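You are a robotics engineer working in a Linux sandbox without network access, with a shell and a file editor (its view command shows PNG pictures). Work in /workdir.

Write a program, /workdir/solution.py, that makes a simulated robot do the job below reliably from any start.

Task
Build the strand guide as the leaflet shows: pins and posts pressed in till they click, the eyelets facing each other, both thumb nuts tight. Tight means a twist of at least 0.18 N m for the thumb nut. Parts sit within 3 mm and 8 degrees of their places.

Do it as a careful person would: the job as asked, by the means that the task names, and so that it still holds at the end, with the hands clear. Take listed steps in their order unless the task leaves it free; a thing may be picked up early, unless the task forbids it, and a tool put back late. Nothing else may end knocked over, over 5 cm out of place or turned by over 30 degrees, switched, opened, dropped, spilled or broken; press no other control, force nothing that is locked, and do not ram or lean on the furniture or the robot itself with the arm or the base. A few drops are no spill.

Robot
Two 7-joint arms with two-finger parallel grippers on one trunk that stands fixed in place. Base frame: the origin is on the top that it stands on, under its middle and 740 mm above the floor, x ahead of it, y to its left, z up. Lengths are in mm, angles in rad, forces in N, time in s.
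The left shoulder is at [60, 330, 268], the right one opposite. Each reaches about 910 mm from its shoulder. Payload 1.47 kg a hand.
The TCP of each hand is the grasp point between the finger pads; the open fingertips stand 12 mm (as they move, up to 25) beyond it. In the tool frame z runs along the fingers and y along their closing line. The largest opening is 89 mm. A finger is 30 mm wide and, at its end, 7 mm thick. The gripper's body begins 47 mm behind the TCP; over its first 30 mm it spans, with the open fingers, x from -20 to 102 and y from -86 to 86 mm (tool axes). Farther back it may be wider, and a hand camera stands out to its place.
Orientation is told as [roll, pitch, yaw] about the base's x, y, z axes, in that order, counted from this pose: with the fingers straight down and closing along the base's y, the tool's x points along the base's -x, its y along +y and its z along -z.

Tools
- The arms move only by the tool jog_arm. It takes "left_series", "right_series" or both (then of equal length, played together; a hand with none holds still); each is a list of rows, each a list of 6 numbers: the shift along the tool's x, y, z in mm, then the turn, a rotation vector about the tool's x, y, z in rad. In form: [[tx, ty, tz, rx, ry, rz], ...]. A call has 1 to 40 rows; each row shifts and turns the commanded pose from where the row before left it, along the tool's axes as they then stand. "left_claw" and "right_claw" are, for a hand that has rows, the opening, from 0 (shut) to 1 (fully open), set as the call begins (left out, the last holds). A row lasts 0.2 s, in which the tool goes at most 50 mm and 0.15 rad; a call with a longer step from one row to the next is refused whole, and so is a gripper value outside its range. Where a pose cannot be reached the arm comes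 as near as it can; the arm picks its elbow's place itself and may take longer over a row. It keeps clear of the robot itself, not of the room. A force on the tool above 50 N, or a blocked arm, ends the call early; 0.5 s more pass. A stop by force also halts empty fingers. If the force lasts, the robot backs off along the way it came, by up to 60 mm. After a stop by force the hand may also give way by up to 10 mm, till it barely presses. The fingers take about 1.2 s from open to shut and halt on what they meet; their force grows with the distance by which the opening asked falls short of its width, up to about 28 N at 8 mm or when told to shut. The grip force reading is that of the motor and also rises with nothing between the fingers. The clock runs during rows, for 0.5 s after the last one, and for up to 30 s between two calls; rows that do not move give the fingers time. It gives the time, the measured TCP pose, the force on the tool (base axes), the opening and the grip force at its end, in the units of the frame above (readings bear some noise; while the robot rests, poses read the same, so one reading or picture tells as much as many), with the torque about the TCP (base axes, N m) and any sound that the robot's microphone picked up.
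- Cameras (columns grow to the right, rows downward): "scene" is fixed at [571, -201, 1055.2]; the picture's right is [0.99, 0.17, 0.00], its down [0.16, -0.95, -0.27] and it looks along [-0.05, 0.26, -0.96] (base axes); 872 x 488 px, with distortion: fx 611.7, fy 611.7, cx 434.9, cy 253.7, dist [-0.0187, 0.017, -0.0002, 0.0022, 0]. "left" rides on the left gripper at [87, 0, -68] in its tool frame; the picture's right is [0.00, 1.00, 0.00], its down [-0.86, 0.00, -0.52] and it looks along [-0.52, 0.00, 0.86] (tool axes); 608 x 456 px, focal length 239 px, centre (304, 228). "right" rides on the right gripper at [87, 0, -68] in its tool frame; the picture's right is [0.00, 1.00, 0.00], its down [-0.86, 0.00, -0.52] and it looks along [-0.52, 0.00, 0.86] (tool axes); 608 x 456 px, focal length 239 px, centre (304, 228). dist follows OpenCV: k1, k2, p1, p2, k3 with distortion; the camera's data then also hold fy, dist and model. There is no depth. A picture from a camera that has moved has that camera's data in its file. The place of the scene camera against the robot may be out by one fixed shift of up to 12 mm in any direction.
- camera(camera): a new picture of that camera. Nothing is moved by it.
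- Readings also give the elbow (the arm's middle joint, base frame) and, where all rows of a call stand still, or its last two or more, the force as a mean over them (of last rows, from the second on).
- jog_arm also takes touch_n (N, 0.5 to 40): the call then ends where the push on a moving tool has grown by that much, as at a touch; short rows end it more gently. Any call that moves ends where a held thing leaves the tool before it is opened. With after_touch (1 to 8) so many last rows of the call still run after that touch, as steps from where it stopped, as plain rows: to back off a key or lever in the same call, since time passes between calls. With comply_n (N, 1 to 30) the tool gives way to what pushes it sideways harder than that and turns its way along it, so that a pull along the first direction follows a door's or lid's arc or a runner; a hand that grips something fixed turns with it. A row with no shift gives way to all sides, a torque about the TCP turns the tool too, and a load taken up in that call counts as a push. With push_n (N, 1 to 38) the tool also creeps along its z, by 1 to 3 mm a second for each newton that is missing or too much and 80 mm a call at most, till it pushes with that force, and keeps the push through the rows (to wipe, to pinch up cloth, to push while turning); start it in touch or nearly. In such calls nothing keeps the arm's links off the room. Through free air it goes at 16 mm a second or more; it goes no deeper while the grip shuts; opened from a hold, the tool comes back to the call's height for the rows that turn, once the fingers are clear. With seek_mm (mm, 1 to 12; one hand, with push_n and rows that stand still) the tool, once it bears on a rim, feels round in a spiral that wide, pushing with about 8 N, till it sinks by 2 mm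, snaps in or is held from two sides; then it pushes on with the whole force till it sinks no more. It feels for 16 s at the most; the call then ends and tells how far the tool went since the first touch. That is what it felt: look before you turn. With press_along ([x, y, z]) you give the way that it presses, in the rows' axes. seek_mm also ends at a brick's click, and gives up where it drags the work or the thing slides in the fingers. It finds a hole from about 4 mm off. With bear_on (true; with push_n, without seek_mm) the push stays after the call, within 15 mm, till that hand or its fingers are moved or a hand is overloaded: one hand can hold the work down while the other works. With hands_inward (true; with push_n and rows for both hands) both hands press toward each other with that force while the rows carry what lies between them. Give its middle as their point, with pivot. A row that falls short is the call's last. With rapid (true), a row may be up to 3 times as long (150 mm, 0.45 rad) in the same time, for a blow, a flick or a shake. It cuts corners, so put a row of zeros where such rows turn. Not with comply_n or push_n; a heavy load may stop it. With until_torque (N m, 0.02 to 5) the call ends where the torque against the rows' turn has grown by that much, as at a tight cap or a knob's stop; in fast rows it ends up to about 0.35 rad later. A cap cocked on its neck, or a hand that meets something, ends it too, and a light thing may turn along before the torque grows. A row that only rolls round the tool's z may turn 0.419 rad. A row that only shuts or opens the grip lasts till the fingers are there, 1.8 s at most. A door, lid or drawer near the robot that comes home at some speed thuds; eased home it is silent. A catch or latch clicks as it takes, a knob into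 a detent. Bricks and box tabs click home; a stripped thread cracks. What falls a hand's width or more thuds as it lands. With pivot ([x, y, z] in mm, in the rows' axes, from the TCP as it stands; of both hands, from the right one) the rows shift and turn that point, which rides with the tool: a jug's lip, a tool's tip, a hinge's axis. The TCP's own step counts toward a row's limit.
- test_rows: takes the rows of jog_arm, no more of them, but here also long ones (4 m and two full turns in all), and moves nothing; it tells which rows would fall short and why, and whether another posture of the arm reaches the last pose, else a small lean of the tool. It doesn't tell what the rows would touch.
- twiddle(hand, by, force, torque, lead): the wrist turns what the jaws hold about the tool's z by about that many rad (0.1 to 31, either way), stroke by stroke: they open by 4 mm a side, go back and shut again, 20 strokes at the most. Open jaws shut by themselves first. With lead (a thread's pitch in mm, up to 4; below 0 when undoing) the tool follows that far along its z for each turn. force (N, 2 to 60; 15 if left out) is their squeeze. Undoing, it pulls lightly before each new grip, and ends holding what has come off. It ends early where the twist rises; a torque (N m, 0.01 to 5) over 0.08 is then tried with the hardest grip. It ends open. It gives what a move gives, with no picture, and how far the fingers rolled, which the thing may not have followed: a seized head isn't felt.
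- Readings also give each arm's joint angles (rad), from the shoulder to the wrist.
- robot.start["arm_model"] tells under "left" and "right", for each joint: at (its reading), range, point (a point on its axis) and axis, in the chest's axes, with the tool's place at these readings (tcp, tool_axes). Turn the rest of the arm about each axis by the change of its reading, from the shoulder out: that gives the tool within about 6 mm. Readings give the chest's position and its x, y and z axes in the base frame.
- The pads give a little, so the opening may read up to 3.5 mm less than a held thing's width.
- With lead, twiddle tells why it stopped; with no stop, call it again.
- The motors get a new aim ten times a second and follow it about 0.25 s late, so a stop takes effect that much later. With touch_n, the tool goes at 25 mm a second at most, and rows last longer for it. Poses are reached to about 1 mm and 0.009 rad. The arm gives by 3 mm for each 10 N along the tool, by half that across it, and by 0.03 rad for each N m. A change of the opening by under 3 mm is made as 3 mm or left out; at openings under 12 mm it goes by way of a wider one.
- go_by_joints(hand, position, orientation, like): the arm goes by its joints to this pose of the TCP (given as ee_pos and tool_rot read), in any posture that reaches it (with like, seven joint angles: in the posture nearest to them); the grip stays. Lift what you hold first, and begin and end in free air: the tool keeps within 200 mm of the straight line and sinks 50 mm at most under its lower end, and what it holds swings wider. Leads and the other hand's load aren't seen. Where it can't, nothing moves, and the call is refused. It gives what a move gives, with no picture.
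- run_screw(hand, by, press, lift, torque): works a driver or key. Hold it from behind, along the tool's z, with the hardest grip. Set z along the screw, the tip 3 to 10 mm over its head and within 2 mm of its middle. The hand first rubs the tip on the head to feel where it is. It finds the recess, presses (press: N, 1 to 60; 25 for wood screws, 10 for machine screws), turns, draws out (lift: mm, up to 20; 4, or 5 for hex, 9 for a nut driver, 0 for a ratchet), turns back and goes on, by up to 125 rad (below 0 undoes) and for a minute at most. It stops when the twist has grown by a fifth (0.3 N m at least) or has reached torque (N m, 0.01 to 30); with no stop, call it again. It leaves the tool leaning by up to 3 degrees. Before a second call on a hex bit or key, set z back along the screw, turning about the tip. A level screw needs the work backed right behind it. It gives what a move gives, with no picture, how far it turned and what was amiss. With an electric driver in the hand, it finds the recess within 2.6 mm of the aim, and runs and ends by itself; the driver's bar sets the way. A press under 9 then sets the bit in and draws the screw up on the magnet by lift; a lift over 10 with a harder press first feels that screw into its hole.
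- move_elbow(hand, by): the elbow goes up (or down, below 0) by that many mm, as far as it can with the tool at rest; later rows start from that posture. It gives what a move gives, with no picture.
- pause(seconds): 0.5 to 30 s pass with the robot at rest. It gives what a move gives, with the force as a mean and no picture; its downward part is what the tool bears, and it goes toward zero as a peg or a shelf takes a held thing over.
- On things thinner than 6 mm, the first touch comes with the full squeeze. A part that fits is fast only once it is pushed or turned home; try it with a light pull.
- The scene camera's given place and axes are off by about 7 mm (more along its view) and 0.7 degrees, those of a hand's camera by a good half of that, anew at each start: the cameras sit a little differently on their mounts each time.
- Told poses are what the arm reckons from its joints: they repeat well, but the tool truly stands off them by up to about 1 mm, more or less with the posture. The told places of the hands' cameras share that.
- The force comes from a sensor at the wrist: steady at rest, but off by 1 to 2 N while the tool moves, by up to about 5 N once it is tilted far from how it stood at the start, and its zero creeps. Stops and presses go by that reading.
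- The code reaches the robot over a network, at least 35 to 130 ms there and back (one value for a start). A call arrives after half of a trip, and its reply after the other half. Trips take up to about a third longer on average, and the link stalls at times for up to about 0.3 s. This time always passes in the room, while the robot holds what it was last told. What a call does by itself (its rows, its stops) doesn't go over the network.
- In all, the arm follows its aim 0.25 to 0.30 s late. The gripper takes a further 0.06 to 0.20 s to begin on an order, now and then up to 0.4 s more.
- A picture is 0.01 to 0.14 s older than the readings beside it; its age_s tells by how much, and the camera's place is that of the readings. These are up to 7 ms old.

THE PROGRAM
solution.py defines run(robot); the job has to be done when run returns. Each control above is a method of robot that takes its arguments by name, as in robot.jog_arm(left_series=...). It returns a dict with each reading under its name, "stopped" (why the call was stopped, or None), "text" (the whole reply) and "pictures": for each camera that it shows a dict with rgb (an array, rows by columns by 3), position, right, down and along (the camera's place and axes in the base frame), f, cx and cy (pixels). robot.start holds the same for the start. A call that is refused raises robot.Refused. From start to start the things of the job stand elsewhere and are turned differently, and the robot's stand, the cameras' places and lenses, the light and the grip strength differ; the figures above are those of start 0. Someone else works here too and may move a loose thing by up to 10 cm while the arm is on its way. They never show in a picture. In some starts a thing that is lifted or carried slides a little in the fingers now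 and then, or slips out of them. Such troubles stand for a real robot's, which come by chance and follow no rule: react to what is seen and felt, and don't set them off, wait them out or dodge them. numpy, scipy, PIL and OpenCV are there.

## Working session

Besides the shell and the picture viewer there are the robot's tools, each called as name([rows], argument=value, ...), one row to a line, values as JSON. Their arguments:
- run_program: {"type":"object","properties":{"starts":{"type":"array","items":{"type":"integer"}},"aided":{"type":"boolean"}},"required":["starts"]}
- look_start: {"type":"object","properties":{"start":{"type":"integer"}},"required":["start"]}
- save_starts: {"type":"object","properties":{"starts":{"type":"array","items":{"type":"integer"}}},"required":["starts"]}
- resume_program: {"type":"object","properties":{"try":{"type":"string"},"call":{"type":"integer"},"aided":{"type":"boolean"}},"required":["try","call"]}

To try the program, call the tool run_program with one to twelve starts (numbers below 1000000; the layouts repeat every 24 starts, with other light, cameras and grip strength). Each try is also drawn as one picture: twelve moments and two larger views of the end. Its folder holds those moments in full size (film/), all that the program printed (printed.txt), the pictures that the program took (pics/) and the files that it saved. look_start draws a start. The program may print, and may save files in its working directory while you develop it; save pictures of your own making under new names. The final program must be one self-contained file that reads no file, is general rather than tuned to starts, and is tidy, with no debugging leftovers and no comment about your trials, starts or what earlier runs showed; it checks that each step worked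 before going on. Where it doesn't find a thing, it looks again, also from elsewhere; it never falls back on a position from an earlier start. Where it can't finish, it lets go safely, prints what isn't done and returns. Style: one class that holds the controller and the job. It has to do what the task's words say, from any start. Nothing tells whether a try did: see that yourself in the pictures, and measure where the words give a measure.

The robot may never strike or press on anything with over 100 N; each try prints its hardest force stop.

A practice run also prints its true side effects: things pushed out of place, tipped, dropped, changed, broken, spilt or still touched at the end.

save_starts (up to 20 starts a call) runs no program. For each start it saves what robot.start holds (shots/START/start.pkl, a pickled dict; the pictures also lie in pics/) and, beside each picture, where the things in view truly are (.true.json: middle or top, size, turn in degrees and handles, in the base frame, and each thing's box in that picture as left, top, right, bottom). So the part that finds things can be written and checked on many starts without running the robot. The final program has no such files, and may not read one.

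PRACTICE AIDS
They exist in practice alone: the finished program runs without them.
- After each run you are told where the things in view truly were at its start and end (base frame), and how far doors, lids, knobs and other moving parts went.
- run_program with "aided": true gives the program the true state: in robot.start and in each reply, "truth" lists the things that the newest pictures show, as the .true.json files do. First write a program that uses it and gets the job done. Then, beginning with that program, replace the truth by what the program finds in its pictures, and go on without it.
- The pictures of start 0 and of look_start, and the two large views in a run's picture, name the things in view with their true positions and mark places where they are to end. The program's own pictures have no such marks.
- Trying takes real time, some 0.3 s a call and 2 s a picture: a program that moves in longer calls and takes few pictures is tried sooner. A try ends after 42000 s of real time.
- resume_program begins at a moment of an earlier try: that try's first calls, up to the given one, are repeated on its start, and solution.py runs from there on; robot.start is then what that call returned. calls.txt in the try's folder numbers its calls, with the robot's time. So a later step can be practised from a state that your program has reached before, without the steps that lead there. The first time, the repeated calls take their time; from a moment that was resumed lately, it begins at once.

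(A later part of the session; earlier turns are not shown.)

run_program(starts=[16], aided=true)

```text
start 16: the program ran to its end; ended at 1022 s after 655 calls; force stops 1, the hardest at 50 N; side effects: none; picture: runs/031_start16/film.png
truly, at the start (base frame, mm): strand guide base middle [456.0, 134.0, 29.0], turned 36.0 degrees; grooved roller middle [269.0, -296.0, 11.0], turned 34.0 degrees; grooved roller middle [335.0, -252.0, 11.0], turned 34.0 degrees; grooved roller middle [401.0, -207.0, 11.0], turned 34.0 degrees; grooved roller middle [260.0, -212.0, 11.0], turned 34.0 degrees; grooved roller middle [326.0, -167.0, 11.0], turned 34.0 degrees; spacer sleeve middle [767.0, 197.0, 15.0], turned 34.0 degrees; spacer sleeve middle [820.0, 233.0, 15.0], turned 34.0 degrees; roller guard middle [708.0, 342.0, 33.0], turned 34.0 degrees; axle pin middle [160.0, -170.0, 25.0], turned 34.0 degrees; axle pin middle [202.0, -143.0, 25.0], turned 34.0 degrees; axle pin middle [243.0, -115.0, 25.0], turned 34.0 degrees; axle pin middle [285.0, -87.0, 25.0], turned 34.0 degrees; axle pin middle [326.0, -59.0, 25.0], turned 34.0 degrees; eyelet post middle [729.0, 249.0, 22.0], turned 34.0 degrees; thumb nut middle [710.0, 170.0, 12.0], turned 34.0 degrees
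truly, at the end (base frame, mm): strand guide base middle [453.0, 133.0, 29.0], turned 35.0 degrees; grooved roller middle [269.0, -297.0, 11.0], turned 34.0 degrees; grooved roller middle [335.0, -253.0, 11.0], turned 34.0 degrees; grooved roller middle [402.0, -209.0, 11.0], turned 34.0 degrees; grooved roller middle [261.0, -212.0, 11.0], turned 34.0 degrees; grooved roller middle [327.0, -168.0, 11.0], turned 34.0 degrees; spacer sleeve middle [767.0, 197.0, 15.0], turned 34.0 degrees; spacer sleeve middle [820.0, 233.0, 15.0], turned 34.0 degrees; roller guard middle [708.0, 342.0, 33.0], turned 34.0 degrees; axle pin middle [353.0, -11.0, 7.0], turned 23.0 degrees; axle pin middle [462.0, 119.0, 28.0], turned 83.0 degrees; axle pin middle [512.0, 155.0, 29.0], turned -91.0 degrees; axle pin middle [419.0, 129.0, 28.0], turned -131.0 degrees; axle pin middle [468.0, 164.0, 28.0], turned 121.0 degrees; eyelet post middle [729.0, 249.0, 22.0], turned 34.0 degrees; thumb nut middle [710.0, 170.0, 12.0], turned 34.0 degrees
Setback: the pin has left the fingers.
Setback: the pin has left the fingers.
Setback: the pin has left the fingers.
Setback: the pin has left the fingers.
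Setback: the fingers met something beside the pin.
Setback: the fingers met something beside the pin.
Setback: the pin did not click.
Setback: the pin has left the fingers.
Setback: the fingers met something beside the pin.
Setback: the fingers met something beside the pin.
Setback: the fingers met something beside the pin.
Setback: the fingers met something beside the pin.
Setback: the fingers met something beside the pin.
Stopped: the pin could not be set. Not done: pin, roller, roller, roller, roller, roller, post, post, sleeve, sleeve, guard, nut, nut.
t=1022 calls=655
```

```bash
cd /workdir; grep  "stray\|plan\|meet\|TROUBLE\|confirm\|# load\|====\|REFUSED\|limit" runs/031_start16/log.txt | cut -c1-150; python3 - 031 pin < tmp/feed.py; grep -B3 "met something" runs/031_start16/log.txt | grep touch | cut -c1-160
```

```text
# ==== step 0 pin (30, 16.5) after call 46
# plan pin(324.5 -58.4 5.0 0.0° f0.47) right False cost 2.7 lean 0.00 head 30 
# TROUBLE the pin has left the fingers
# stray pin [404.4  56.6  32. ] tilt 101 fit 0.28 col 1.00 true tilt 100 err (-0.0 -1.0 1.8)
# plan pin(395.0 52.4 29.3 -160.2° f0.28) left False cost 15.3 lean -0.18 head 15 FOOT
# meet cost 6.6 [1.12, 0.09, -0.0, 2.11, -1.02, 1.09, 1.26]
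# load pin(468.8 164.4 29.6 -74.4° f0.28) true-est [ 1.2 -0.4  1.4] tilt 1 yaw 122.0
# confirm pin(469.0 164.5 8.0 35.8° f0.28) true-est [1.  0.5 0. ] tilt 2 yaw 121.0 
# ==== step 1 pin (-30, 16.5) after call 126
# plan pin(283.1 -86.1 5.0 0.0° f0.51) right False cost 2.5 lean 0.00 head -60 
# TROUBLE the pin has left the fingers
# stray pin [283.8 -99.8  18. ] tilt 129 fit 0.36 col 0.95 true tilt 127 err (-1.1 0.7 -1.1)
# plan pin(285.9 -96.9 32.1 60.0° f0.36) right False cost 17.5 lean -0.03 head 59 FOOT
# meet cost 5.3 [0.14, 0.89, 0.0, 1.58, 1.23, 2.23, 0.51]
# load pin(421.3 129.5 30.0 145.7° f0.36) true-est [-0.4 -0.5  1. ] tilt 1 yaw -131.0
# confirm pin(420.4 130.7 8.0 35.3° f0.36) true-est [ 0.6 -0.7  0. ] tilt 0 yaw -131.0 
# ==== step 2 pin (60, -16.5) after call 208
# plan pin(241.1 -113.8 5.0 0.0° f0.59) left False cost 6.0 lean 0.00 head -180 
# TROUBLE the pin has left the fingers
# stray pin [450.   11.8  14. ] tilt 95 fit 0.26 col 0.80 true tilt 100 err (-0.9 1.4 2.0)
# plan pin(448.1 -2.3 9.3 -100.6° f0.26) left False cost 15.8 lean 0.08 head -99 FOOT
# meet cost 3.8 [0.65, -0.01, -0.0, 2.12, 0.51, 0.84, 2.57]
263 go_by_joints REFUSED it found no way there; nothing moved
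# load pin(511.9 154.9 29.6 75.6° f0.26) true-est [ 1.1  0.1 -3.6] tilt 4 yaw -92.0
291 459s jog_a r  [512.3 155.6  49. ] F[ 0.8 -0.7  0.6] w8.1  stopped in row 2 (right hand): F passed its limit at 50 N (the readings are from after t
# confirm pin(512.2 154.2 8.0 35.1° f0.26) true-est [1.8 1.8 1. ] tilt 6 yaw -90.0 
# ==== step 3 pin (0, -16.5) after call 295
# plan pin(199.7 -142.0 5.0 0.0° f0.59) right False cost 2.8 lean -0.20 head 50 
# TROUBLE the pin has left the fingers
# stray pin [299.  -22.1  14. ] tilt 109 fit 0.30 col 0.87 true tilt 113 err (-1.4 0.5 -0.2)
# plan pin(305.8 -27.8 16.7 -58.5° f0.30) right False cost 28.3 lean 0.50 head -54 FOOT
# TROUBLE the fingers met something beside the pin
# stray pin [300.9 -22.2  14. ] tilt 113 fit 0.32 col 0.84 true tilt 113 err (-1.6 -0.6 -0.6)
# plan pin(306.4 -27.6 19.1 -42.6° f0.32) right False cost 42.4 lean -0.56 head 134 FOOT
# TROUBLE the fingers met something beside the pin
# stray pin [298.8 -23.3  14. ] tilt 109 fit 0.27 col 0.81 true tilt 113 err (-2.2 -0.3 -0.2)
# plan pin(306.5 -27.2 17.0 -41.9° f0.27) right False cost 47.0 lean 0.51 head -48 FOOT
# meet cost 3.1 [0.16, 0.43, 0.0, 1.79, 0.94, 1.74, 0.39]
# load pin(463.9 120.2 29.9 -65.3° f0.27) true-est [-1.   0.8  0.1] tilt 4 yaw 80.0
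# TROUBLE the pin did not click
# confirm pin(462.0 119.5 8.0 34.6° f0.27) true-est [ 0.  -0.5  0. ] tilt 1 yaw 83.0 
# ==== step 4 pin (-60, -16.5) after call 490
# plan pin(158.8 -170.0 5.0 0.0° f0.47) left False cost 7.1 lean 0.26 head -180 
501 go_by_joints REFUSED it found no way there; nothing moved
# TROUBLE the pin has left the fingers
# stray pin [347.9  -2.4  14. ] tilt 95 fit 0.30 col 0.86 true tilt 100 err (-1.7 -0.2 0.4)
# plan pin(349.2 8.5 9.3 100.5° f0.30) right False cost 18.4 lean -0.08 head -81 FOOT
# TROUBLE the fingers met something beside the pin
# stray pin [348.1  -3.8  14. ] tilt 95 fit 0.30 col 0.87 true tilt 100 err (-1.5 -0.4 0.4)
# plan pin(349.6 8.3 9.3 100.8° f0.30) right False cost 28.5 lean -0.08 head -82 FOOT
# TROUBLE the fingers met something beside the pin
# stray pin [349.4  -2.3  14. ] tilt 93 fit 0.27 col 0.85 true tilt 100 err (-1.8 -0.4 0.3)
# plan pin(349.3 8.4 8.8 101.5° f0.27) right False cost 39.1 lean -0.05 head -81 FOOT
# TROUBLE the fingers met something beside the pin
# stray pin [349.1  -2.3  14. ] tilt 94 fit 0.28 col 0.85 true tilt 100 err (-1.7 -0.3 0.5)
# plan pin(349.2 8.4 9.1 100.7° f0.28) right False cost 48.5 lean -0.07 head -81 FOOT
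# TROUBLE the fingers met something beside the pin
# stray pin [347.9  -3.3  14. ] tilt 99 fit 0.26 col 0.87 true tilt 100 err (-2.2 0.0 -0.2)
# plan pin(349.6 8.7 10.4 100.1° f0.26) right False cost 57.4 lean -0.16 head -85 FOOT
# TROUBLE the fingers met something beside the pin
# TROUBLE the pin could not be set
16 0 pin l -0.18 err [-0.3 -0.9  1.4] 6.7/0 6.8/2 6.2/6 5.6/8 5.4/10 5.2/13 4.0/15 3.6/18 2.4/21 1.3/22 0.1/24 -3.8/22!
16 1 pin r -0.03 err [-0.9 -0.6  1. ] 4.9/-1 4.9/3 4.8/8 4.2/10 3.8/12 2.6/15 0.2/14 -1.3/19!
16 2 pin l 0.08 err [-0.5  0.5 -3.6] 10.8/-0 10.8/2 10.7/5 10.3/7 9.7/8 9.5/10 9.3/12 9.4/0 S(1.4)5.3/7 5.3/10 5.2/14 5.0/16 4.8/19 4.4/20
16 3 pin r 0.51 err [-1.5  1.9  0.1] 10.1/1 10.1/4 10.1/8 10.0/12 9.9/1 S(7.6)5.7/8 5.4/14 5.1/18 4.9/24 4.8/28 4.2/32 3.6/34 3.4/42 3.4/7
336 531s jog_a r {'touch': 8} [302.3 -22.6  47.6] F[-0.4  0.3 -0.2] w24.8 [1.07, 0.26, 0.03, 2.31, -0.56, 0.93, 2.47]  
337 532s jog_a r {'touch': 8} [302.6 -20.9  39.2] F[-1.4  0.4  0.7] w24.8 [1.07, 0.28, 0.03, 2.3, -0.56, 0.91, 2.48] stopped in row 4 (right hand): F changed by
365 584s jog_a r {'touch': 8} [305.4 -18.   49.7] F[-0.4  0.   0. ] w24.8 [1.07, 0.44, 0.04, 2.04, -0.42, 1.23, -0.88]  
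366 585s jog_a r {'touch': 8} [306.4 -14.5  40.5] F[-1.9  0.5  1.6] w24.8 [1.07, 0.46, 0.04, 2.04, -0.42, 1.21, -0.87] stopped in row 4 (right hand): F changed 
531 828s jog_a r {'touch': 8} [349.8   5.6  46. ] F[-0.4  0.3 -0.1] w31.6 [0.85, 0.21, -0.01, 2.39, 0.15, 0.49, 2.13]  
532 829s jog_a r {'touch': 8} [350.1   5.8  37.2] F[-0.4  0.1  0.7] w31.6 [0.85, 0.24, -0.0, 2.39, 0.16, 0.46, 2.12] stopped in row 4 (right hand): F changed by
560 873s jog_a r {'touch': 8} [349.9   5.8  45.5] F[-0.2  0.2  0.2] w32.0 [0.82, 0.22, 0.03, 2.39, 0.12, 0.49, 2.16]  
561 874s jog_a r {'touch': 8} [350.3   6.   37. ] F[-0.4 -0.3  1. ] w32.0 [0.82, 0.24, 0.03, 2.39, 0.12, 0.47, 2.16] stopped in row 4 (right hand): F changed by
590 920s jog_a r {'touch': 8} [349.3   6.1  45.5] F[-0.1  0.1 -0.1] w32.0 [0.82, 0.22, 0.03, 2.37, 0.06, 0.52, 2.22]  
591 921s jog_a r {'touch': 8} [350.1   6.6  36.7] F[-0.2  0.6  0.8] w32.0 [0.82, 0.25, 0.03, 2.37, 0.06, 0.49, 2.21] stopped in row 4 (right hand): F changed by
620 966s jog_a r {'touch': 8} [349.8   6.6  45.9] F[-0.5  0.2  0. ] w31.6 [0.81, 0.22, 0.04, 2.38, 0.09, 0.51, 2.18]  
621 967s jog_a r {'touch': 8} [350.2   6.5  37. ] F[-0.5  0.2  1. ] w31.6 [0.8, 0.25, 0.04, 2.38, 0.09, 0.48, 2.17] stopped in row 4 (right hand): F changed by 
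650 1012s jog_a r {'touch': 8} [350.8   5.   47. ] F[-0.3  0.3  0.1] w32.0 [0.76, 0.2, 0.07, 2.42, 0.27, 0.44, 2.07]  
651 1014s jog_a r {'touch': 8} [351.3   4.9  37.8] F[-0.6 -0.2  1.4] w32.0 [0.76, 0.23, 0.07, 2.42, 0.27, 0.41, 2.06] stopped in row 4 (right hand): F changed b
```

```bash
cd /workdir; grep -A16 "meet cost" runs/031_start16/log.txt | grep -v pause | head -15 | cut -c1-170; grep -B22 "did not click" runs/031_start16/log.txt | cut -c1-150
```

```text
# meet cost 6.6 [1.12, 0.09, -0.0, 2.11, -1.02, 1.09, 1.26]
90 154s go_by l  [414.2 -45.8 234.5] F[-0.9 -0.3 -0.4] w16.0 [1.1, 0.09, 0.02, 2.1, -1.01, 1.09, 1.25]  
92 157s go_by r  [ 519.6 -106.4  294.2] F[ 0.6 -0.4  0.8] w25.6 [0.12, 0.66, 0.01, 1.12, 0.71, 2.06, 0.21]  
94 160s jog_a r  [482.1 -79.5 264.2] F[ 0.5 -0.2  0.8] w25.6   
95 163s jog_a r {'touch': 6} [459.1 -62.1 244.6] F[ 0.3 -0.2  0.8] w25.6   
96 164s jog_a r {'claw': 0.0} [459.  -62.  244.5] F[ 0.3 -0.1  0.8] w8.1   
97 165s jog_a l {'claw': 0.36} [414.3 -45.4 234.1] F[-0.7 -0.1 -0.2] w31.6   
98 167s jog_a r  [505.5 -97.  283.2] F[ 0.4 -0.1  0.5] w8.1   
99 169s jog_a l  [363.5 -62.  279.9] F[-0.7 -0.1 -0.2] w31.6   
100 170s jog_a l  [363.8 -61.8 279.7] F[-0.6 -0.2 -0.2] w31.6   
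101 171s jog_a r  [505.4 -96.9 283.2] F[0.3 0.  0.3] w8.1   
102 174s go_by l  [560.2 430.6 450. ] F[-0.5 -0.4  0.1] w31.6 [0.28, 0.01, -0.6, 1.46, 0.24, 1.49, -0.91]  
104 178s go_by r  [470.9 165.2 129.8] F[ 0.2 -0.1 -0.3] w8.1 [0.9, 0.69, -0.03, 1.35, 0.02, 1.1, 2.17]  
--
# meet cost 5.3 [0.14, 0.89, 0.0, 1.58, 1.23, 2.23, 0.51]
445 camera left
# base True base(452.7 132.9 0.0 34.6° f0.41) true-est [0.3 0.1 0. ] tilt 0 yaw 35.0
446 716s jog_a l  [461.8 119.9  87.9] F[0.  0.  0.5] w0.0   
447 718s jog_a l {'touch': 4} [462.8 118.7  79.3] F[0.1 0.  1.8] w0.0  stopped in row 8 (left hand): F changed by as much as was asked 
448 719s jog_a l  [461.9 119.2  79.5] F[ 0.2 -0.7  3.7] w0.0   
449 720s jog_a l  [462.6 119.6  79.1] F[-0.2 -0.5  6.6] w0.0   
450 721s jog_a l  [462.4 120.   78.7] F[ 0.4 -0.6  7.7] w0.0   
451 722s jog_a l  [462.6 119.8  78.6] F[-0.4  1.1 11.9] w0.0   
452 723s jog_a l  [462.8 119.6  78.5] F[-0.5  1.3 15. ] w0.0   
453 724s jog_a l  [462.7 119.5  78.4] F[ 0.7 -0.4 17.3] w0.0   
454 724s jog_a l  [462.6 119.5  78.3] F[ 0.8 -0.3 20.4] w0.0   
455 726s jog_a l  [462.7 119.4  78.2] F[ 0.9 -0.1 23.5] w0.0   
456 726s jog_a l  [462.7 119.2  78.1] F[ 0.8  0.2 26.6] w0.0   
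457 728s jog_a l  [462.6 119.1  78.1] F[ 1.6 -0.1 27.7] w0.0   
458 728s jog_a l  [462.8 119.   77.9] F[ 1.2 -1.2 30.7] w0.0   
459 729s jog_a l  [462.9 119.   77.8] F[ 0.6 -2.2 33.7] w0.0   
460 730s jog_a l  [462.9 119.   77.7] F[ 1.4 -2.3 36.7] w0.0   
461 731s jog_a l  [462.9 119.   77.6] F[ 1.4 -3.7 39. ] w0.0   
462 732s jog_a l  [463.  119.1  77.5] F[ 1.6 -3.6 42.2] w0.0   
463 733s jog_a l  [462.8 119.1  77.4] F[ 2.9 -4.3 44.8] w0.0   
464 734s jog_a l  [462.1 119.5  78.4] F[-0.7  0.8  2.4] w0.0   
465 736s jog_a l  [461.9 119.6 130.4] F[ 0.  -0.2  0.4] w0.0   
# TROUBLE the pin did not click
```

```bash
cd /workdir && ls && wc -l src/*.py && cat mk.sh && cat src/a_geometry.py
```

```text
__pycache__
dev.py
dev0.py
e.py
ed.py
final.py
geo1.py
geo2.py
kin.py
kin2.py
lib0.py
mk.sh
pics
runs
shots
sm.py
solution.py
src
src_024
src_026
start0
tmp
tools.py
vt.py
  403 src/a_geometry.py
  388 src/b_vision.py
  228 src/c_motion.py
  649 src/d_job.py
 1668 total
#!/bin/bash
# mk.sh [stop step] [resume state file]
cd /workdir
cat src/a_geometry.py src/b_vision.py src/c_motion.py src/d_job.py > final.py
{ cat final.py; echo "STOP=${1:-99}; RESUME='${2:-}'"; cat dev.py; } > solution.py
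python3 -m py_compile solution.py
"""Builds the strand guide with two arms, guided by the hand cameras and by touch.

Lengths are in mm and angles in rad. A pose is a 4 x 4 matrix; a part's own frame
has its origin in the middle of its underside and its z up.
"""
from itertools import product
from types import SimpleNamespace as Record

import cv2
import numpy as np
from numpy.linalg import inv, norm
from scipy.optimize import least_squares
from scipy.spatial.transform import Rotation

HANDS = ("left", "right")
UP = np.array([0.0, 0.0, 1.0])
FINGERS_DOWN = np.diag([-1.0, 1.0, -1.0])
FULL_OPENING = 88.8
CAMERA_PLACE = np.array([87.0, 0.0, -68.0])
CAMERA_PITCH = 0.543
HEADINGS = np.radians(np.arange(-180, 180, 10.0))

PIN_PLACES = [(30, 16.5), (-30, 16.5), (60, -16.5), (0, -16.5), (-60, -16.5)]
POST_PLACES = [(106, 0), (-106, 0)]
STUD_PLACES = [(75, 32), (-75, 32)]
BASE_TOP = 18.0
TRAY_FLOOR = 4.0
TRAY_RIM = 20.0
RACK_TOP = 15.0
TRAY_HALF = (128.0, 120.0)
LEAFLET_WIDTH = 420.0
# Cross-sections (y, z) of the leaflet's stand; the printed sheet joins the first two corners.
LEAFLET_SECTIONS = {
    "leaflet": np.array([(0.0, 4.0), (150.0, 264.0), (200.0, 0.0)]),
    "lying leaflet": np.array([(0.0, 198.0), (230.0, 4.0), (-35.0, 0.0)]),
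}

# Solids are upright prisms (x, y, bottom, top, a, b): a box with half sides a and b, or
# a cylinder of radius a where b is 0. Marks are flat rings and squares (x, y, z, a, b).
SOLIDS = {
    "base": [(0, 0, 0, 18, 125, 52)] + [(x, y, 18, 58, 4, 0) for x, y in STUD_PLACES],
    "pin": [(0, 0, 0, 10, 4, 0), (0, 0, 10, 16, 8, 0), (0, 0, 16, 40, 4, 0)],
    "roller": [(0, 0, 0, 14, 18, 0)],
    "post": [(0, 0, 0, 10.6, 4.9, 4.9), (0, 0, 10.6, 33.4, 6.4, 12.4)],
    "sleeve": [(0, 0, 0, 22, 9, 0)],
    "guard": [(0, 2, 0, 5, 92, 44), (0, 12, 5, 25, 10, 0)],
    "nut": [(0, 0, 0, 7, 9, 0), (0, 0, 7, 16, 13.3, 0)],
    "tray": [(side * (TRAY_HALF[0] - 1.5), 0, 0, TRAY_RIM, 1.5, TRAY_HALF[1]) for side in (-1, 1)]
    + [(0, side * (TRAY_HALF[1] - 1.5), 0, TRAY_RIM, TRAY_HALF[0], 1.5) for side in (-1, 1)],
}
MARKS = {
    "base": [(x, y, 18, 4.1, 0) for x, y in PIN_PLACES]
    + [(x, y, 18, 5.1, 5.1) for x, y in POST_PLACES],
    "roller": [(0, 0, 14, 9.5, 0), (0, 0, 14, 4.5, 0)],
    "sleeve": [(0, 0, 22, 4.7, 0)],
    "guard": [(x, y, 5, 5, 0) for x, y in PIN_PLACES + STUD_PLACES],
    "nut": [(0, 0, 16, 4, 0)],
}
EYELET = Record(height=23.0, out=7.5, radius=6.3)
# The solid by whose top a thing's colour is sought.
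FACES = {kind: SOLIDS[kind][index] for kind, index in dict(
    base=0, pin=1, roller=0, post=1, sleeve=0, guard=0, nut=1).items()}
FACES["tray"] = (0, 0, 0, TRAY_RIM, *TRAY_HALF)
ROUND = ("pin", "roller", "sleeve", "nut")
# Likely errors of shifts and turns: of a thing that stands level, and of a camera's seat.
LEVEL = np.array([10, 10, 0, 0, 0, 0.3])
MOUNT_ERRORS = np.array([3, 3, 5, 0.006, 0.006, 0.006])

# How each part is handled. tips: height of the fingertips over its underside; width: what
# the grip reads on it; wide, loose: openings to take it and to let it go; waits, sits: height
# of its underside in the tray and on the base; travel: from the rim to its seat; entered: how
# near its seat it surely is past the rim; foot: where and how wide a fallen one is held.
HANDLING = {
    "pin": Record(tips=17.0, width=8, wide=26, loose=22, waits=5, sits=8, travel=10,
                  entered=8.5, foot=(10, 16, 16)),
    "roller": Record(tips=3.6, width=36, wide=52, loose=44, waits=4, sits=24, travel=24,
                     entered=7, foot=(0, 5, 36)),
    "post": Record(tips=16.0, width=26, wide=42, loose=38, waits=5, sits=8, travel=10,
                   entered=6.5, foot=(0, 8, 10)),
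    "sleeve": Record(tips=7.5, width=18, wide=36, loose=30, waits=4, sits=18, travel=40,
                     entered=7, foot=(0, 8.5, 18)),
    "guard": Record(tips=9.5, width=20, wide=40, loose=34, waits=20, sits=40, travel=18,
                    entered=5.5, foot=None),
    "nut": Record(tips=3.0, width=26.5, wide=42, loose=38, waits=4, sits=52.4, travel=5.6,
                  entered=3.6, foot=(0, 5.5, 18)),
}
# How a dropped part may come to rest: its spin about its own axis, then its tilt.
UPRIGHT, ON_SIDE, UPENDED = (0, 0), (0, np.pi / 2), (0, np.pi)
RESTS = {
    "pin": [UPRIGHT, (0, 0.6), (0, 1.2), (0, 1.736), (0, 2.2), UPENDED],
    "roller": [UPRIGHT, (0, 0.5), (0, 1.0), ON_SIDE],
    "post": [UPRIGHT, UPENDED] + list(product((0, np.pi / 2), (0.55, 1.05, np.pi / 2, 2.1))),
    "sleeve": [UPRIGHT, (0, 0.5), (0, 1.0), ON_SIDE],
    "nut": [UPRIGHT, (0, 0.5), (0, 1.03), ON_SIDE, (0, 2.1), (0, 2.6), UPENDED],
}
NUT_TIGHT_HEIGHT = 45.0
PITCH = 1.25
# The least fit of outline and of colour by which a part is known, in the order of the search.
LEAST = dict(roller=(0.45, 0.5), post=(0.33, 0.5), guard=(0.3, 0.5), sleeve=(0.33, 0.2),
             pin=(0.3, 0.75), nut=(0.48, 0.6))
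PRESSED = ("pin", "post")
STEPS = [(kind, place) for kind, places in (
    ("pin", PIN_PLACES), ("roller", PIN_PLACES), ("post", POST_PLACES), ("sleeve", STUD_PLACES),
    ("guard", [(0, 0)]), ("nut", STUD_PLACES)) for place in places]
CARRY_HEIGHT = 130.0
ATTEMPTS = 6
LEANS = (0.0, 0.26, 0.52, 0.7, -0.2)
# Bearings of the shoulder that turn the upper arm's bulge away from the work.
TUCKED, SWUNG = -0.7, -2.97
MEETING_PLACES = [(430, -40, 220), (520, 0, 260), (450, 40, 340)]
POSTURES = (("left", False), ("left", True), ("right", False))
LOOKOUTS = (("left", (380, 230, 250)), ("right", (450, 0, 250)),
            ("right", (420, -330, 150)), ("left", (660, 300, 150)))


class Trouble(Exception):
    """A step did not work."""


# ---------------------------------------------------------------- poses

def frame(x=0.0, y=0.0, z=0.0, yaw=0.0):
    """Upright poses; the arguments broadcast."""
    x, y, z, yaw = np.broadcast_arrays(x, y, z, yaw)
    pose = np.zeros(x.shape + (4, 4))
    pose[..., 0, 0] = pose[..., 1, 1] = np.cos(yaw)
    pose[..., 1, 0], pose[..., 0, 1] = np.sin(yaw), -np.sin(yaw)
    pose[..., 2, 2] = pose[..., 3, 3] = 1
    pose[..., 0, 3], pose[..., 1, 3], pose[..., 2, 3] = x, y, z
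    return pose


def rigid(axes, place):
    pose = np.eye(4)
    pose[:3, :3], pose[:3, 3] = axes, place
    return pose


def screw(step):
    """The pose made of a shift and a rotation vector."""
    return rigid(Rotation.from_rotvec(step[3:]).as_matrix(), step[:3])


def tipped(tilt):
    """The pose turned about y, which takes z toward x."""
    return screw(np.array([0, 0, 0, 0, tilt, 0.0]))


def leaning(lean):
    """Tool axes with the camera on the +x side and the fingertips tipped toward that side."""
    c, s = np.cos(lean), np.sin(lean)
    return np.array([[c, 0, s], [0, -1, 0], [s, 0, -c]])


def apply(pose, points):
    return points @ pose[..., :3, :3].swapaxes(-1, -2) + pose[..., None, :3, 3]


def raised(pose, by):
    return frame(z=by) @ pose


def yaw_of(pose):
    return np.arctan2(pose[..., 1, 0], pose[..., 0, 0])


def tilt_of(pose):
    return np.arccos(np.clip(pose[..., 2, 2], -1, 1))


def wrap(angle):
    return (angle + np.pi) % (2 * np.pi) - np.pi


def ramp(value, low, high):
    return np.clip((value - low) / (high - low), 0, 1)


def other_hand(hand):
    return HANDS[1 - HANDS.index(hand)]


def thing(kind, pose, solids=None):
    """A known thing. A part that has been set has its place on the base; fast ones are done."""
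    return Record(kind=kind, pose=pose, solids=solids or SOLIDS.get(kind, []), place=None,
                  fast=False, stray=False, by_foot=False)


# ---------------------------------------------------------------- the arm

def chain(arm, joints):
    """Tool poses, joint points and joint axes for rows of joint angles."""
    turn = np.tile(np.eye(3), (len(joints), 1, 1))
    shift = np.tile(arm.chest, (len(joints), 1))
    points, axes = [], []
    for point, axis, angle in zip(arm.point, arm.axis, (joints - arm.at).T):
        points.append(turn @ point + shift)
        axes.append(turn @ axis)
        turn = turn @ Rotation.from_rotvec(np.outer(angle, axis)).as_matrix()
        shift = points[-1] - turn @ point
    tool = np.tile(np.eye(4), (len(joints), 1, 1))
    tool[:, :3, :3], tool[:, :3, 3] = turn @ arm.tool_axes.T, turn @ arm.tcp + shift
    return tool, np.stack(points, 1), np.stack(axes, 1)


def solve(arm, poses, shoulder=None):
    """Joint angles for tool poses, with the elbow up, and which poses they reach.

    The shoulder faces the hand unless its bearing is given.
    """
    offset = poses[:, :2, 3] - arm.point[0, :2]
    bearing = np.arctan2(offset[:, 1], offset[:, 0])
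    stretch = ramp(norm(offset, axis=1), 250, 850)
    joints = np.zeros((len(poses), 7))
    joints[:, 0], joints[:, 1], joints[:, 3] = bearing, 1.1 * stretch - 0.2, 2.5 - 1.5 * stretch
    joints[:, 5], joints[:, 6] = 1.0, wrap(bearing - yaw_of(poses))
    if shoulder is not None:
        joints[:, 0], joints[:, 2] = shoulder, bearing - shoulder
        joints[:, 1] *= np.sign(np.cos(shoulder))
    joints[:, ::2] *= np.sign(arm.axis_sign)
    free = [j for j in range(7) if j != (2 if shoulder is None else 0)]
    for _ in range(24):
        tool, points, axes = chain(arm, joints)
        turn = Rotation.from_matrix(poses[:, :3, :3] @ tool[:, :3, :3].swapaxes(1, 2))
        error = np.c_[poses[:, :3, 3] - tool[:, :3, 3], 250 * turn.as_rotvec()]
        slopes = np.concatenate([np.cross(axes, tool[:, None, :3, 3] - points), 250 * axes], 2)
        slopes = slopes[:, free]
        damping = (9 + 0.2 * (error ** 2).sum(1))[:, None, None] * np.eye(6)
        step = np.linalg.solve(slopes @ slopes.swapaxes(1, 2) + damping, slopes @ error[..., None])
        joints[:, free] += step[..., 0]
        joints[:, 6] = wrap(joints[:, 6])
        joints[:, 3] = np.maximum(joints[:, 3], 0.5)
    return joints, norm(error, axis=1) < 0.5


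def strain(arm, joints):
    """A cost that rises near joint limits, a straight elbow and a straight or twisted wrist."""
    slack = np.minimum(joints - arm.range[:, 0], arm.range[:, 1] - joints)[:, [1, 3, 4, 5, 6]]
    return (4 * (ramp(slack, 0.3, 0.1) ** 2).sum(1) + 100 * (slack.min(1) < 0.07)
            + 8 * ramp(joints[:, 3], 1.1, 0.55) ** 2 + 8 * ramp(joints[:, 5], 0.5, 0.1) ** 2
            + 8 * ramp(abs(joints[:, 4]), 0.6, 1.6) ** 2)


def tip_depth(opening):
    """How far the fingertips stand beyond the TCP."""
    return 24.9 - 13.3 * (opening / FULL_OPENING) ** 2.6


def stance(handling, lean, offset):
    """The tool's pose for a grasp, in the frame of the part, with the camera on its +x side."""
    tip = tip_depth(handling.width)
    return rigid(leaning(lean), (offset + 15.4 * lean - tip * np.sin(lean), 0,
                                 handling.tips + tip * np.cos(lean) + 15 * abs(np.sin(lean))))


def foot_grasps(kind):
    """Grasps at a part's foot that leave its top free, and how much of the foot each covers."""
    low, high, width = HANDLING[kind].foot
    tip = tip_depth(width)
    pad = np.array([(x, 0, tip - z) for x in np.linspace(-15, 15, 21) for z in range(0, 41, 2)])
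    foot = np.array([(0, 0, z) for z in np.linspace(low, high, 12)])
    grasps, shares = [], []
    for lean, offset in product(np.radians(np.arange(40, 321, 10)), np.arange(-15, 15.1, 1.5)):
        grasp = rigid(leaning(lean), (offset - tip * np.sin(lean), 0, 0))
        points = apply(grasp, pad)
        grasp = raised(grasp, high - points[abs(points[:, 0]) < 17, 2].max())
        x, _, z = apply(inv(grasp), foot).T
        share = (ramp(15 - abs(x), -0.5, 1.5) * ramp(tip - z, 0, 3)).mean()
        if share > 0.4:
            grasps.append(grasp)
            shares.append(share)
    return np.array(grasps), np.array(shares)


def finger_solids(opening):
    """The fingers and the linkage behind them as boxes in the tool's frame."""
    tip = tip_depth(opening)
    boxes = [(0, 0, -130, tip - 40, 18, opening / 2 + 50)]
    for side in (-1, 1):
        boxes.append((0, side * (opening / 2 + 3.8), tip - 13, tip, 15, 3.8))
        boxes.append((0, side * (opening / 2 + 6), tip - 40, tip - 13, 15, 6))
    return boxes


def finger_points(opening):
    """Points on the faces of both fingers, in the tool's frame."""
    rim = [(0, 0), (7.6, 0), (11.5, 13), (0, 13), (12, 25), (12, 37), (28, 45)]
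    return np.array([(x, side * (opening / 2 + y), tip_depth(opening) - z)
                     for side in (-1, 1) for y, z in rim for x in (-15, -7.5, 0, 7.5, 15)])


def arm_spheres(arm, joints):
    """Middles and radii of spheres that cover the arm and the hand's body, and the tool poses."""
    tool, points, axes = chain(arm, joints)
    shoulder, upper, elbow, wrist, flange = (points[:, j] for j in (1, 2, 3, 4, 6))
    side, hinge, reach = axes[:, 1], axes[:, 3], -np.sign(arm.axis_sign) * axes[:, 4]
    spheres = [(shoulder - 70 * side, 64), (shoulder + 0.375 * (upper - shoulder) - 60 * side, 70)]
    spheres += [(shoulder + t * (upper - shoulder), 48) for t in (0.3, 0.5, 0.7, 0.9)]
    spheres += [(elbow + v * hinge, 58) for v in (0, 45, 85)]
    spheres += [(elbow + t * (wrist - elbow) + v * hinge, 58) for t, v in ((0.15, 65), (0.3, 35))]
    spheres += [(wrist + u * reach, 46) for u in (60, 120, 180)]
    spheres += [(wrist, 62), ((wrist + flange) / 2, 55), (flange, 50)]
    body = [(0, 0, -105, 44), (0, 30, -68, 21), (0, -30, -68, 21), (0, 60, -68, 21),
            (0, -60, -68, 21), (50, 0, -80, 20), (84, 0, -68, 24)]
    spheres += [(apply(tool, np.array([b[:3]]))[:, 0], b[3]) for b in body]
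    return np.stack([s[0] for s in spheres], 1), np.array([s[1] for s in spheres]), tool


# ---------------------------------------------------------------- solids

def gap_to(item, points):
    """Distance of points from a thing, counting the room under it as taken."""
    local = apply(inv(item.pose), points)
    if item.kind in LEAFLET_SECTIONS:
        corners = LEAFLET_SECTIONS[item.kind]
        across, inside = np.inf, True
        for a, b in zip(corners, np.roll(corners, 1, 0)):
            offset, edge = local[..., 1:] - a, b - a
            foot = np.clip(offset @ edge / (edge @ edge), 0, 1)[..., None] * edge
            across = np.minimum(across, norm(offset - foot, axis=-1))
            inside = inside & (offset @ [-edge[1], edge[0]] > 0)
        return join(np.where(inside, -across, across), abs(local[..., 0]) - LEAFLET_WIDTH / 2)
    gap = np.inf
    for x, y, _, top, a, b in item.solids:
        dx, dy = abs(local[..., 0] - x), abs(local[..., 1] - y)
        flat = join(dx - a, dy - b) if b else np.hypot(dx, dy) - a
        gap = np.minimum(gap, join(flat, local[..., 2] - top))
    return gap


def join(one, other):
    """Signed distance from the overlap of two shapes that are bounded at right angles."""
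    return (np.hypot(np.maximum(one, 0), np.maximum(other, 0))
            + np.minimum(np.maximum(one, other), 0))


def hidden(points, eye, pose, solids, grow):
    """Which points the solids, grown by that much, hide from the eye."""
    local = apply(inv(pose), np.vstack([points, eye]))
    start, ray = local[:-1], local[-1] - local[:-1] + 1e-9
    covered = np.zeros(len(points), bool)
    for x, y, bottom, top, a, b in solids:
        origin = start - (x, y, (bottom + top) / 2)
        half = np.array([a, b or a, (top - bottom) / 2]) + grow
        ends = (-half - origin) / ray, (half - origin) / ray
        enter, leave = np.minimum(*ends).max(1), np.maximum(*ends).min(1)
        if not b:
            square = (ray[:, :2] ** 2).sum(1)
            middle = -(origin[:, :2] * ray[:, :2]).sum(1) / square
            spread = middle ** 2 - ((origin[:, :2] ** 2).sum(1) - half[0] ** 2) / square
            spread = np.sqrt(np.maximum(spread, 0))
            enter, leave = np.maximum(enter, middle - spread), np.minimum(leave, middle + spread)
        covered |= np.maximum(enter, 0) < np.minimum(leave, 1)
    return covered


def border(x, y, z, a, b, step):
    """Points round a level ring or rectangle, and their tangents."""
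    if not b:
        angle = np.linspace(0, 2 * np.pi, max(12, int(2 * np.pi * a / step)), endpoint=False)
        c, s = np.cos(angle), np.sin(angle)
        return np.c_[x + a * c, y + a * s, z + 0 * c], np.c_[-s, c, 0 * c]
    corners = np.array([(x + a, y + b, z), (x - a, y + b, z), (x - a, y - b, z), (x + a, y - b, z)])
    return merged([line(p, q, step) for p, q in zip(corners, np.roll(corners, 1, 0))])


def line(start, end, step):
    length = norm(np.subtract(end, start))
    count = max(3, int(length / step))
    tangent = np.subtract(end, start) / length
    along = (np.arange(count) + 1) / (count + 1) * length
    return start + along[:, None] * tangent, np.tile(tangent, (count, 1))


def merged(pieces):
    return tuple(np.concatenate(column) for column in zip(*pieces))


def hull(solids):
    """Points round the rims of solids."""
    return np.vstack([border(x, y, z, a, b, (a + b) / 5)[0]
                      for x, y, bottom, top, a, b in solids for z in (bottom, top)])


def bounds(item):
    """The middle of a thing's bounding box, and the height of its lowest point."""
    points = apply(item.pose, hull(item.solids))
    return (points.min(0) + points.max(0)) / 2, points[:, 2].min()


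def centred(kind, spin, tilt):
    """The pose of a part in that attitude with its middle at the origin."""
    item = thing(kind, tipped(tilt) @ frame(yaw=spin))
    return frame(*-bounds(item)[0]) @ item.pose


def meeting(sights, guess):
    """The point near a guess where lines of sight, each an eye and a ray, come together."""
    weights = [np.eye(3) - np.outer(ray, ray) / (ray @ ray) for _, ray in sights] + [np.eye(3) / 30]
    points = [eye for eye, _ in sights] + [guess]
    return np.linalg.solve(sum(weights), sum(w @ point for w, point in zip(weights, points)))
```

```bash
cd /workdir && cat src/c_motion.py
```

```text
class StrandGuide:
    """The controller and the job."""

    def __init__(self, robot):
        self.robot = robot
        self.state = robot.start
        self.arms = {}
        for hand in HANDS:
            arm = Record(**{key: np.array(value, float)
                            for key, value in robot.start["arm_model"][hand].items()})
            arm.chest = np.array(robot.start["chest position"], float)
            arm.axis_sign = arm.axis[0, 2]
            self.arms[hand] = arm
        self.aim = {hand: self.tool(hand) for hand in HANDS}
        self.swung = {hand: False for hand in HANDS}
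        self.mount = {hand: np.eye(4) for hand in HANDS}
        self.carried = None
        self.clicked = False
        self.lost_at = None
        self.tried = []
        self.leaflet = None
        self.base = None
        self.trays = []
        self.racks = []
        self.parts = []

    # ------------------------------------------------------------ readings

    def call(self, name, **arguments):
        self.state = getattr(self.robot, name)(**arguments)
        self.clicked |= "snap" in self.state["text"] or "click" in self.state["text"]
        part = self.carried
        if part and not self.holds(part.hand, part.width):
            self.carried, part.stray, part.pose = None, True, self.tool(part.hand)
            self.forget(part)
            self.tried = []
            self.aim = {hand: self.tool(hand) for hand in HANDS}
            raise Trouble("the %s has left the fingers" % part.kind)

    def tool(self, hand):
        axes = Rotation.from_euler("xyz", self.state[hand + "_tool_rot"]).as_matrix()
        return rigid(axes @ FINGERS_DOWN, self.state[hand + "_ee_pos"])

    def joints(self, hand):
        return np.array(self.state[hand + "_joint angles"])

    def force(self, hand):
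        return np.array(self.state[hand + "_ft_force"])

    def opening(self, hand):
        return float(np.clip(self.state[hand + "_gripper_width"], 0, FULL_OPENING))

    def holds(self, hand, width):
        return -4 < self.opening(hand) - width < 2.5

    def forget(self, part):
        """Strikes a part off the list; one that may have fallen is sought where it last was."""
        self.parts = [other for other in self.parts if other is not part]
        if part.stray or part.place:
            self.lost_at = part.pose[:3, 3] * (1, 1, 0)

    def things(self, without=None):
        known = [self.base] + self.trays + self.racks + self.parts
        return [item for item in known if item is not None and item is not without]

    # ------------------------------------------------------------ short moves

    def move(self, hand, pose, step=40.0, **options):
        """Goes straight to a pose; tells whether it got there without a stop."""
        start = self.aim[hand]
        turn = Rotation.from_matrix(start[:3, :3].T @ pose[:3, :3]).as_rotvec()
        shift = pose[:3, 3] - start[:3, 3]
        if norm(shift) > 10:
            self.spare_leaflet(hand)
        count = int(np.clip(np.ceil(max(norm(shift) / step, norm(turn) / 0.14)), 1, 39))
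        axes = [start[:3, :3] @ Rotation.from_rotvec(turn * i / count).as_matrix()
                for i in range(count)]
        rows = [[*(a.T @ shift / count), *(turn / count)] for a in axes] + [[0.0] * 6]
        self.call("jog_arm", **{hand + "_series": np.array(rows).tolist()}, **options)
        self.aim[hand] = pose.copy()
        if self.state["stopped"]:
            self.aim[hand][:3, 3] = self.tool(hand)[:3, 3]
        return not self.state["stopped"]

    def spare_leaflet(self, hand):
        """Raises the elbow of an arm that reaches closely over the leaflet."""
        joints = self.joints(hand)
        if self.leaflet and self.swung[hand] and abs(joints[0]) < abs(SWUNG):
            middles, radii, _ = arm_spheres(self.arms[hand], joints[None])
            if (gap_to(self.leaflet, middles) - radii).min() < 45:
                self.call("move_elbow", hand=hand, by=100)

    def shift(self, hand, by, **options):
        return self.move(hand, frame(*by) @ self.aim[hand], **options)

    def settle(self, hand, pose):
        """Trims the hand's place in free air by what its reading is off."""
        for _ in range(2):
            error = pose[:3, 3] - self.tool(hand)[:3, 3]
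            if norm(error) > 0.7:
                self.shift(hand, error)

    def back_off(self, hand, by):
        self.shift(hand, -by * self.aim[hand][:3, 2], step=15)

    def grip(self, hand, opening):
        self.call("jog_arm", **{hand + "_series": [[0.0] * 6],
                                hand + "_claw": min(1.0, opening / FULL_OPENING)})

    # ------------------------------------------------------------ planned moves

    def gaps(self, hand, joints, opening, without=None, load=None, alone=False):
        """The least room round the arm, and round the fingers and what they hold."""
        middles, radii, tool = arm_spheres(self.arms[hand], joints)
        tips = finger_points(opening) if load is None else np.vstack([finger_points(opening), load])
        tips = apply(tool, tips)
        room = middles[..., 2] - radii
        tip_room = tips[..., 2].min(1) + 4
        for name in HANDS:
            column = np.hypot(*(middles[:, -10:, :2] - self.arms[name].point[0, :2]).T).T - 62
            room[:, -10:] = np.minimum(room[:, -10:],
                                       join(column, middles[:, -10:, 2] - 330) - radii[-10:])
        trunk = np.hypot(middles[..., 0] - 40, middles[..., 1]) - 45 - radii
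        room = np.minimum(room, trunk)
        if not alone:
            other = other_hand(hand)
            others, sizes, _ = arm_spheres(self.arms[other], self.joints(other)[None])
            apart = norm(middles[:, :, None] - others[0], axis=-1) - sizes
            room = np.minimum(room, apart.min(2) - radii - 15)
        if self.leaflet:
            room = np.minimum(room, gap_to(self.leaflet, middles) - radii)
            room[:, 0] = np.minimum(room[:, 0], gap_to(self.leaflet, tips).min(1))
        for item in self.things(without):
            reach = max(np.hypot(s[0], s[1]) + np.hypot(s[4], s[5]) for s in item.solids) + 140
            near = norm(tool[:, :3, 3] - item.pose[:3, 3], axis=1) < reach
            if near.any():
                body = gap_to(item, middles[near, -7:]) - radii[-7:]
                tip_room[near] = np.minimum(tip_room[near], np.minimum(
                    gap_to(item, tips[near]).min(1), body.min(1)))
        return room.min(1), tip_room

    def rate(self, hand, poses, swung, opening, without=None, alone=False):
        """The cost of holding the tool at each of these poses, and the joint angles."""
        shoulder = SWUNG if swung else None if self.leaflet or self.base else TUCKED
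        joints, reached = solve(self.arms[hand], poses, shoulder)
        cost = np.full(len(poses), 1000.0)
        if reached.any():
            room, tip_room = self.gaps(hand, joints[reached], opening, without, alone=alone)
            cost[reached] = (strain(self.arms[hand], joints[reached])
                             + 6 * ramp(room, 35, 5) ** 2 + 1.5 * np.maximum(5 - room, 0)
                             + 6 * ramp(tip_room, 6, 1) ** 2 + 15 * np.maximum(1 - tip_room, 0))
        return cost, joints

    def hop(self, hand, joints, pose=None, splits=2):
        """Goes by the joints to that posture, in shorter legs where the robot refuses."""
        goal = chain(self.arms[hand], joints[None])[0][0] if pose is None else pose
        orientation = Rotation.from_matrix(goal[:3, :3] @ FINGERS_DOWN).as_euler("xyz")
        try:
            self.call("go_by_joints", hand=hand, position=goal[:3, 3].tolist(),
                      orientation=orientation.tolist(), like=joints.tolist())
        except self.robot.Refused:
            return bool(splits
                        and self.hop(hand, (self.joints(hand) + joints) / 2, None, splits - 1)
                        and self.hop(hand, joints, pose, splits - 1))
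        there = norm(self.tool(hand)[:3, 3] - goal[:3, 3]) < 12 and not self.state["stopped"]
        if pose is not None or not there:
            self.call("pause", seconds=0.5)
        self.aim[hand] = goal.copy() if there else self.tool(hand)
        return there

    def follow(self, hand, goal, pose=None):
        """Takes the lowest way to a posture that leaves room all along."""
        start = self.joints(hand)
        lift = np.eye(7)[1] * (1 if self.swung[hand] else -1)
        ways = [[start, goal]]
        for by in (0.12, 0.25, 0.4, 0.6):
            ways += [[start, (start + goal) / 2 + by * lift, goal],
                     [start, start + by * lift, goal + by * lift, goal]]
        carried = self.carried if self.carried and self.carried.hand == hand else None
        load = carried and apply(carried.held, hull(carried.solids))
        best, best_room = None, -np.inf
        for way in ways:
            path = np.vstack([np.linspace(a, b, 24) for a, b in zip(way, way[1:])])
            room = np.minimum(*self.gaps(hand, path, self.opening(hand), carried, load))
            if room.min() > best_room + 2:
                best, best_room = way, room.min()
            if best_room > min(18, room[0] - 3, room[-1] - 3):
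                break
        return (all(self.hop(hand, joints) for joints in best[1:-1])
                and self.hop(hand, goal, pose))

    def go(self, hand, pose, shoulder=None):
        joints, reached = solve(self.arms[hand], pose[None], SWUNG if self.swung[hand] else shoulder)
        return bool(reached[0]) and self.follow(hand, joints[0], pose)

    def swing(self, hand):
        """Turns the shoulder half way round, or back, with the hand high up."""
        sign = -self.arms[hand].axis_sign
        postures = [np.array([sign * a, 0.3, -sign * a, 1.0, 0, 1.3, 0])
                    for a in np.linspace(-TUCKED, -SWUNG, 7)]
        postures += [postures[-1] - np.eye(7)[1] * by for by in (0.3, 0.6)]
        if self.swung[hand]:
            postures.reverse()
        self.follow(hand, postures[0])
        for joints in postures[1:]:
            self.hop(hand, joints)
        self.swung[hand] = bool(abs(self.joints(hand)[0]) > 1.5)

    def park(self, hand):
        """Takes the hand up and aside, out of the other one's way."""
        side = np.sign(self.arms[hand].point[0, 1])
        if self.tool(hand)[2, 3] < 400 or side * self.tool(hand)[1, 3] < 380:
            self.go(hand, frame(560, side * 430, 450, -side * 0.6) @ rigid(leaning(0.3), 0), TUCKED)

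    def hover(self, hand, target, distance, heading=None, liked_lean=0.38):
        """Brings the hand's camera over a point; tells whether it could."""
        leans = np.array([-0.2, 0.0, 0.15, 0.38, 0.6])
        sight = np.array([-np.sin(CAMERA_PITCH - 0.16), 0, np.cos(CAMERA_PITCH - 0.16)])
        stands = np.array([rigid(leaning(lean), -leaning(lean) @ (CAMERA_PLACE + distance * sight))
                           for lean in leans])
        poses = (frame(*target, HEADINGS)[:, None] @ stands).reshape(-1, 4, 4)
        cost, joints = self.rate(hand, poses, self.swung[hand], self.opening(hand))
        cost += np.tile(20 * (leans - liked_lean) ** 2, len(HEADINGS))
        cost += 0.3 * abs(joints - self.joints(hand)).max(1)
        if heading is not None:
            cost += 3 * abs(wrap(yaw_of(poses) - heading))
        best = cost.argmin()
        return cost[best] < 30 and self.follow(hand, joints[best], poses[best])
```

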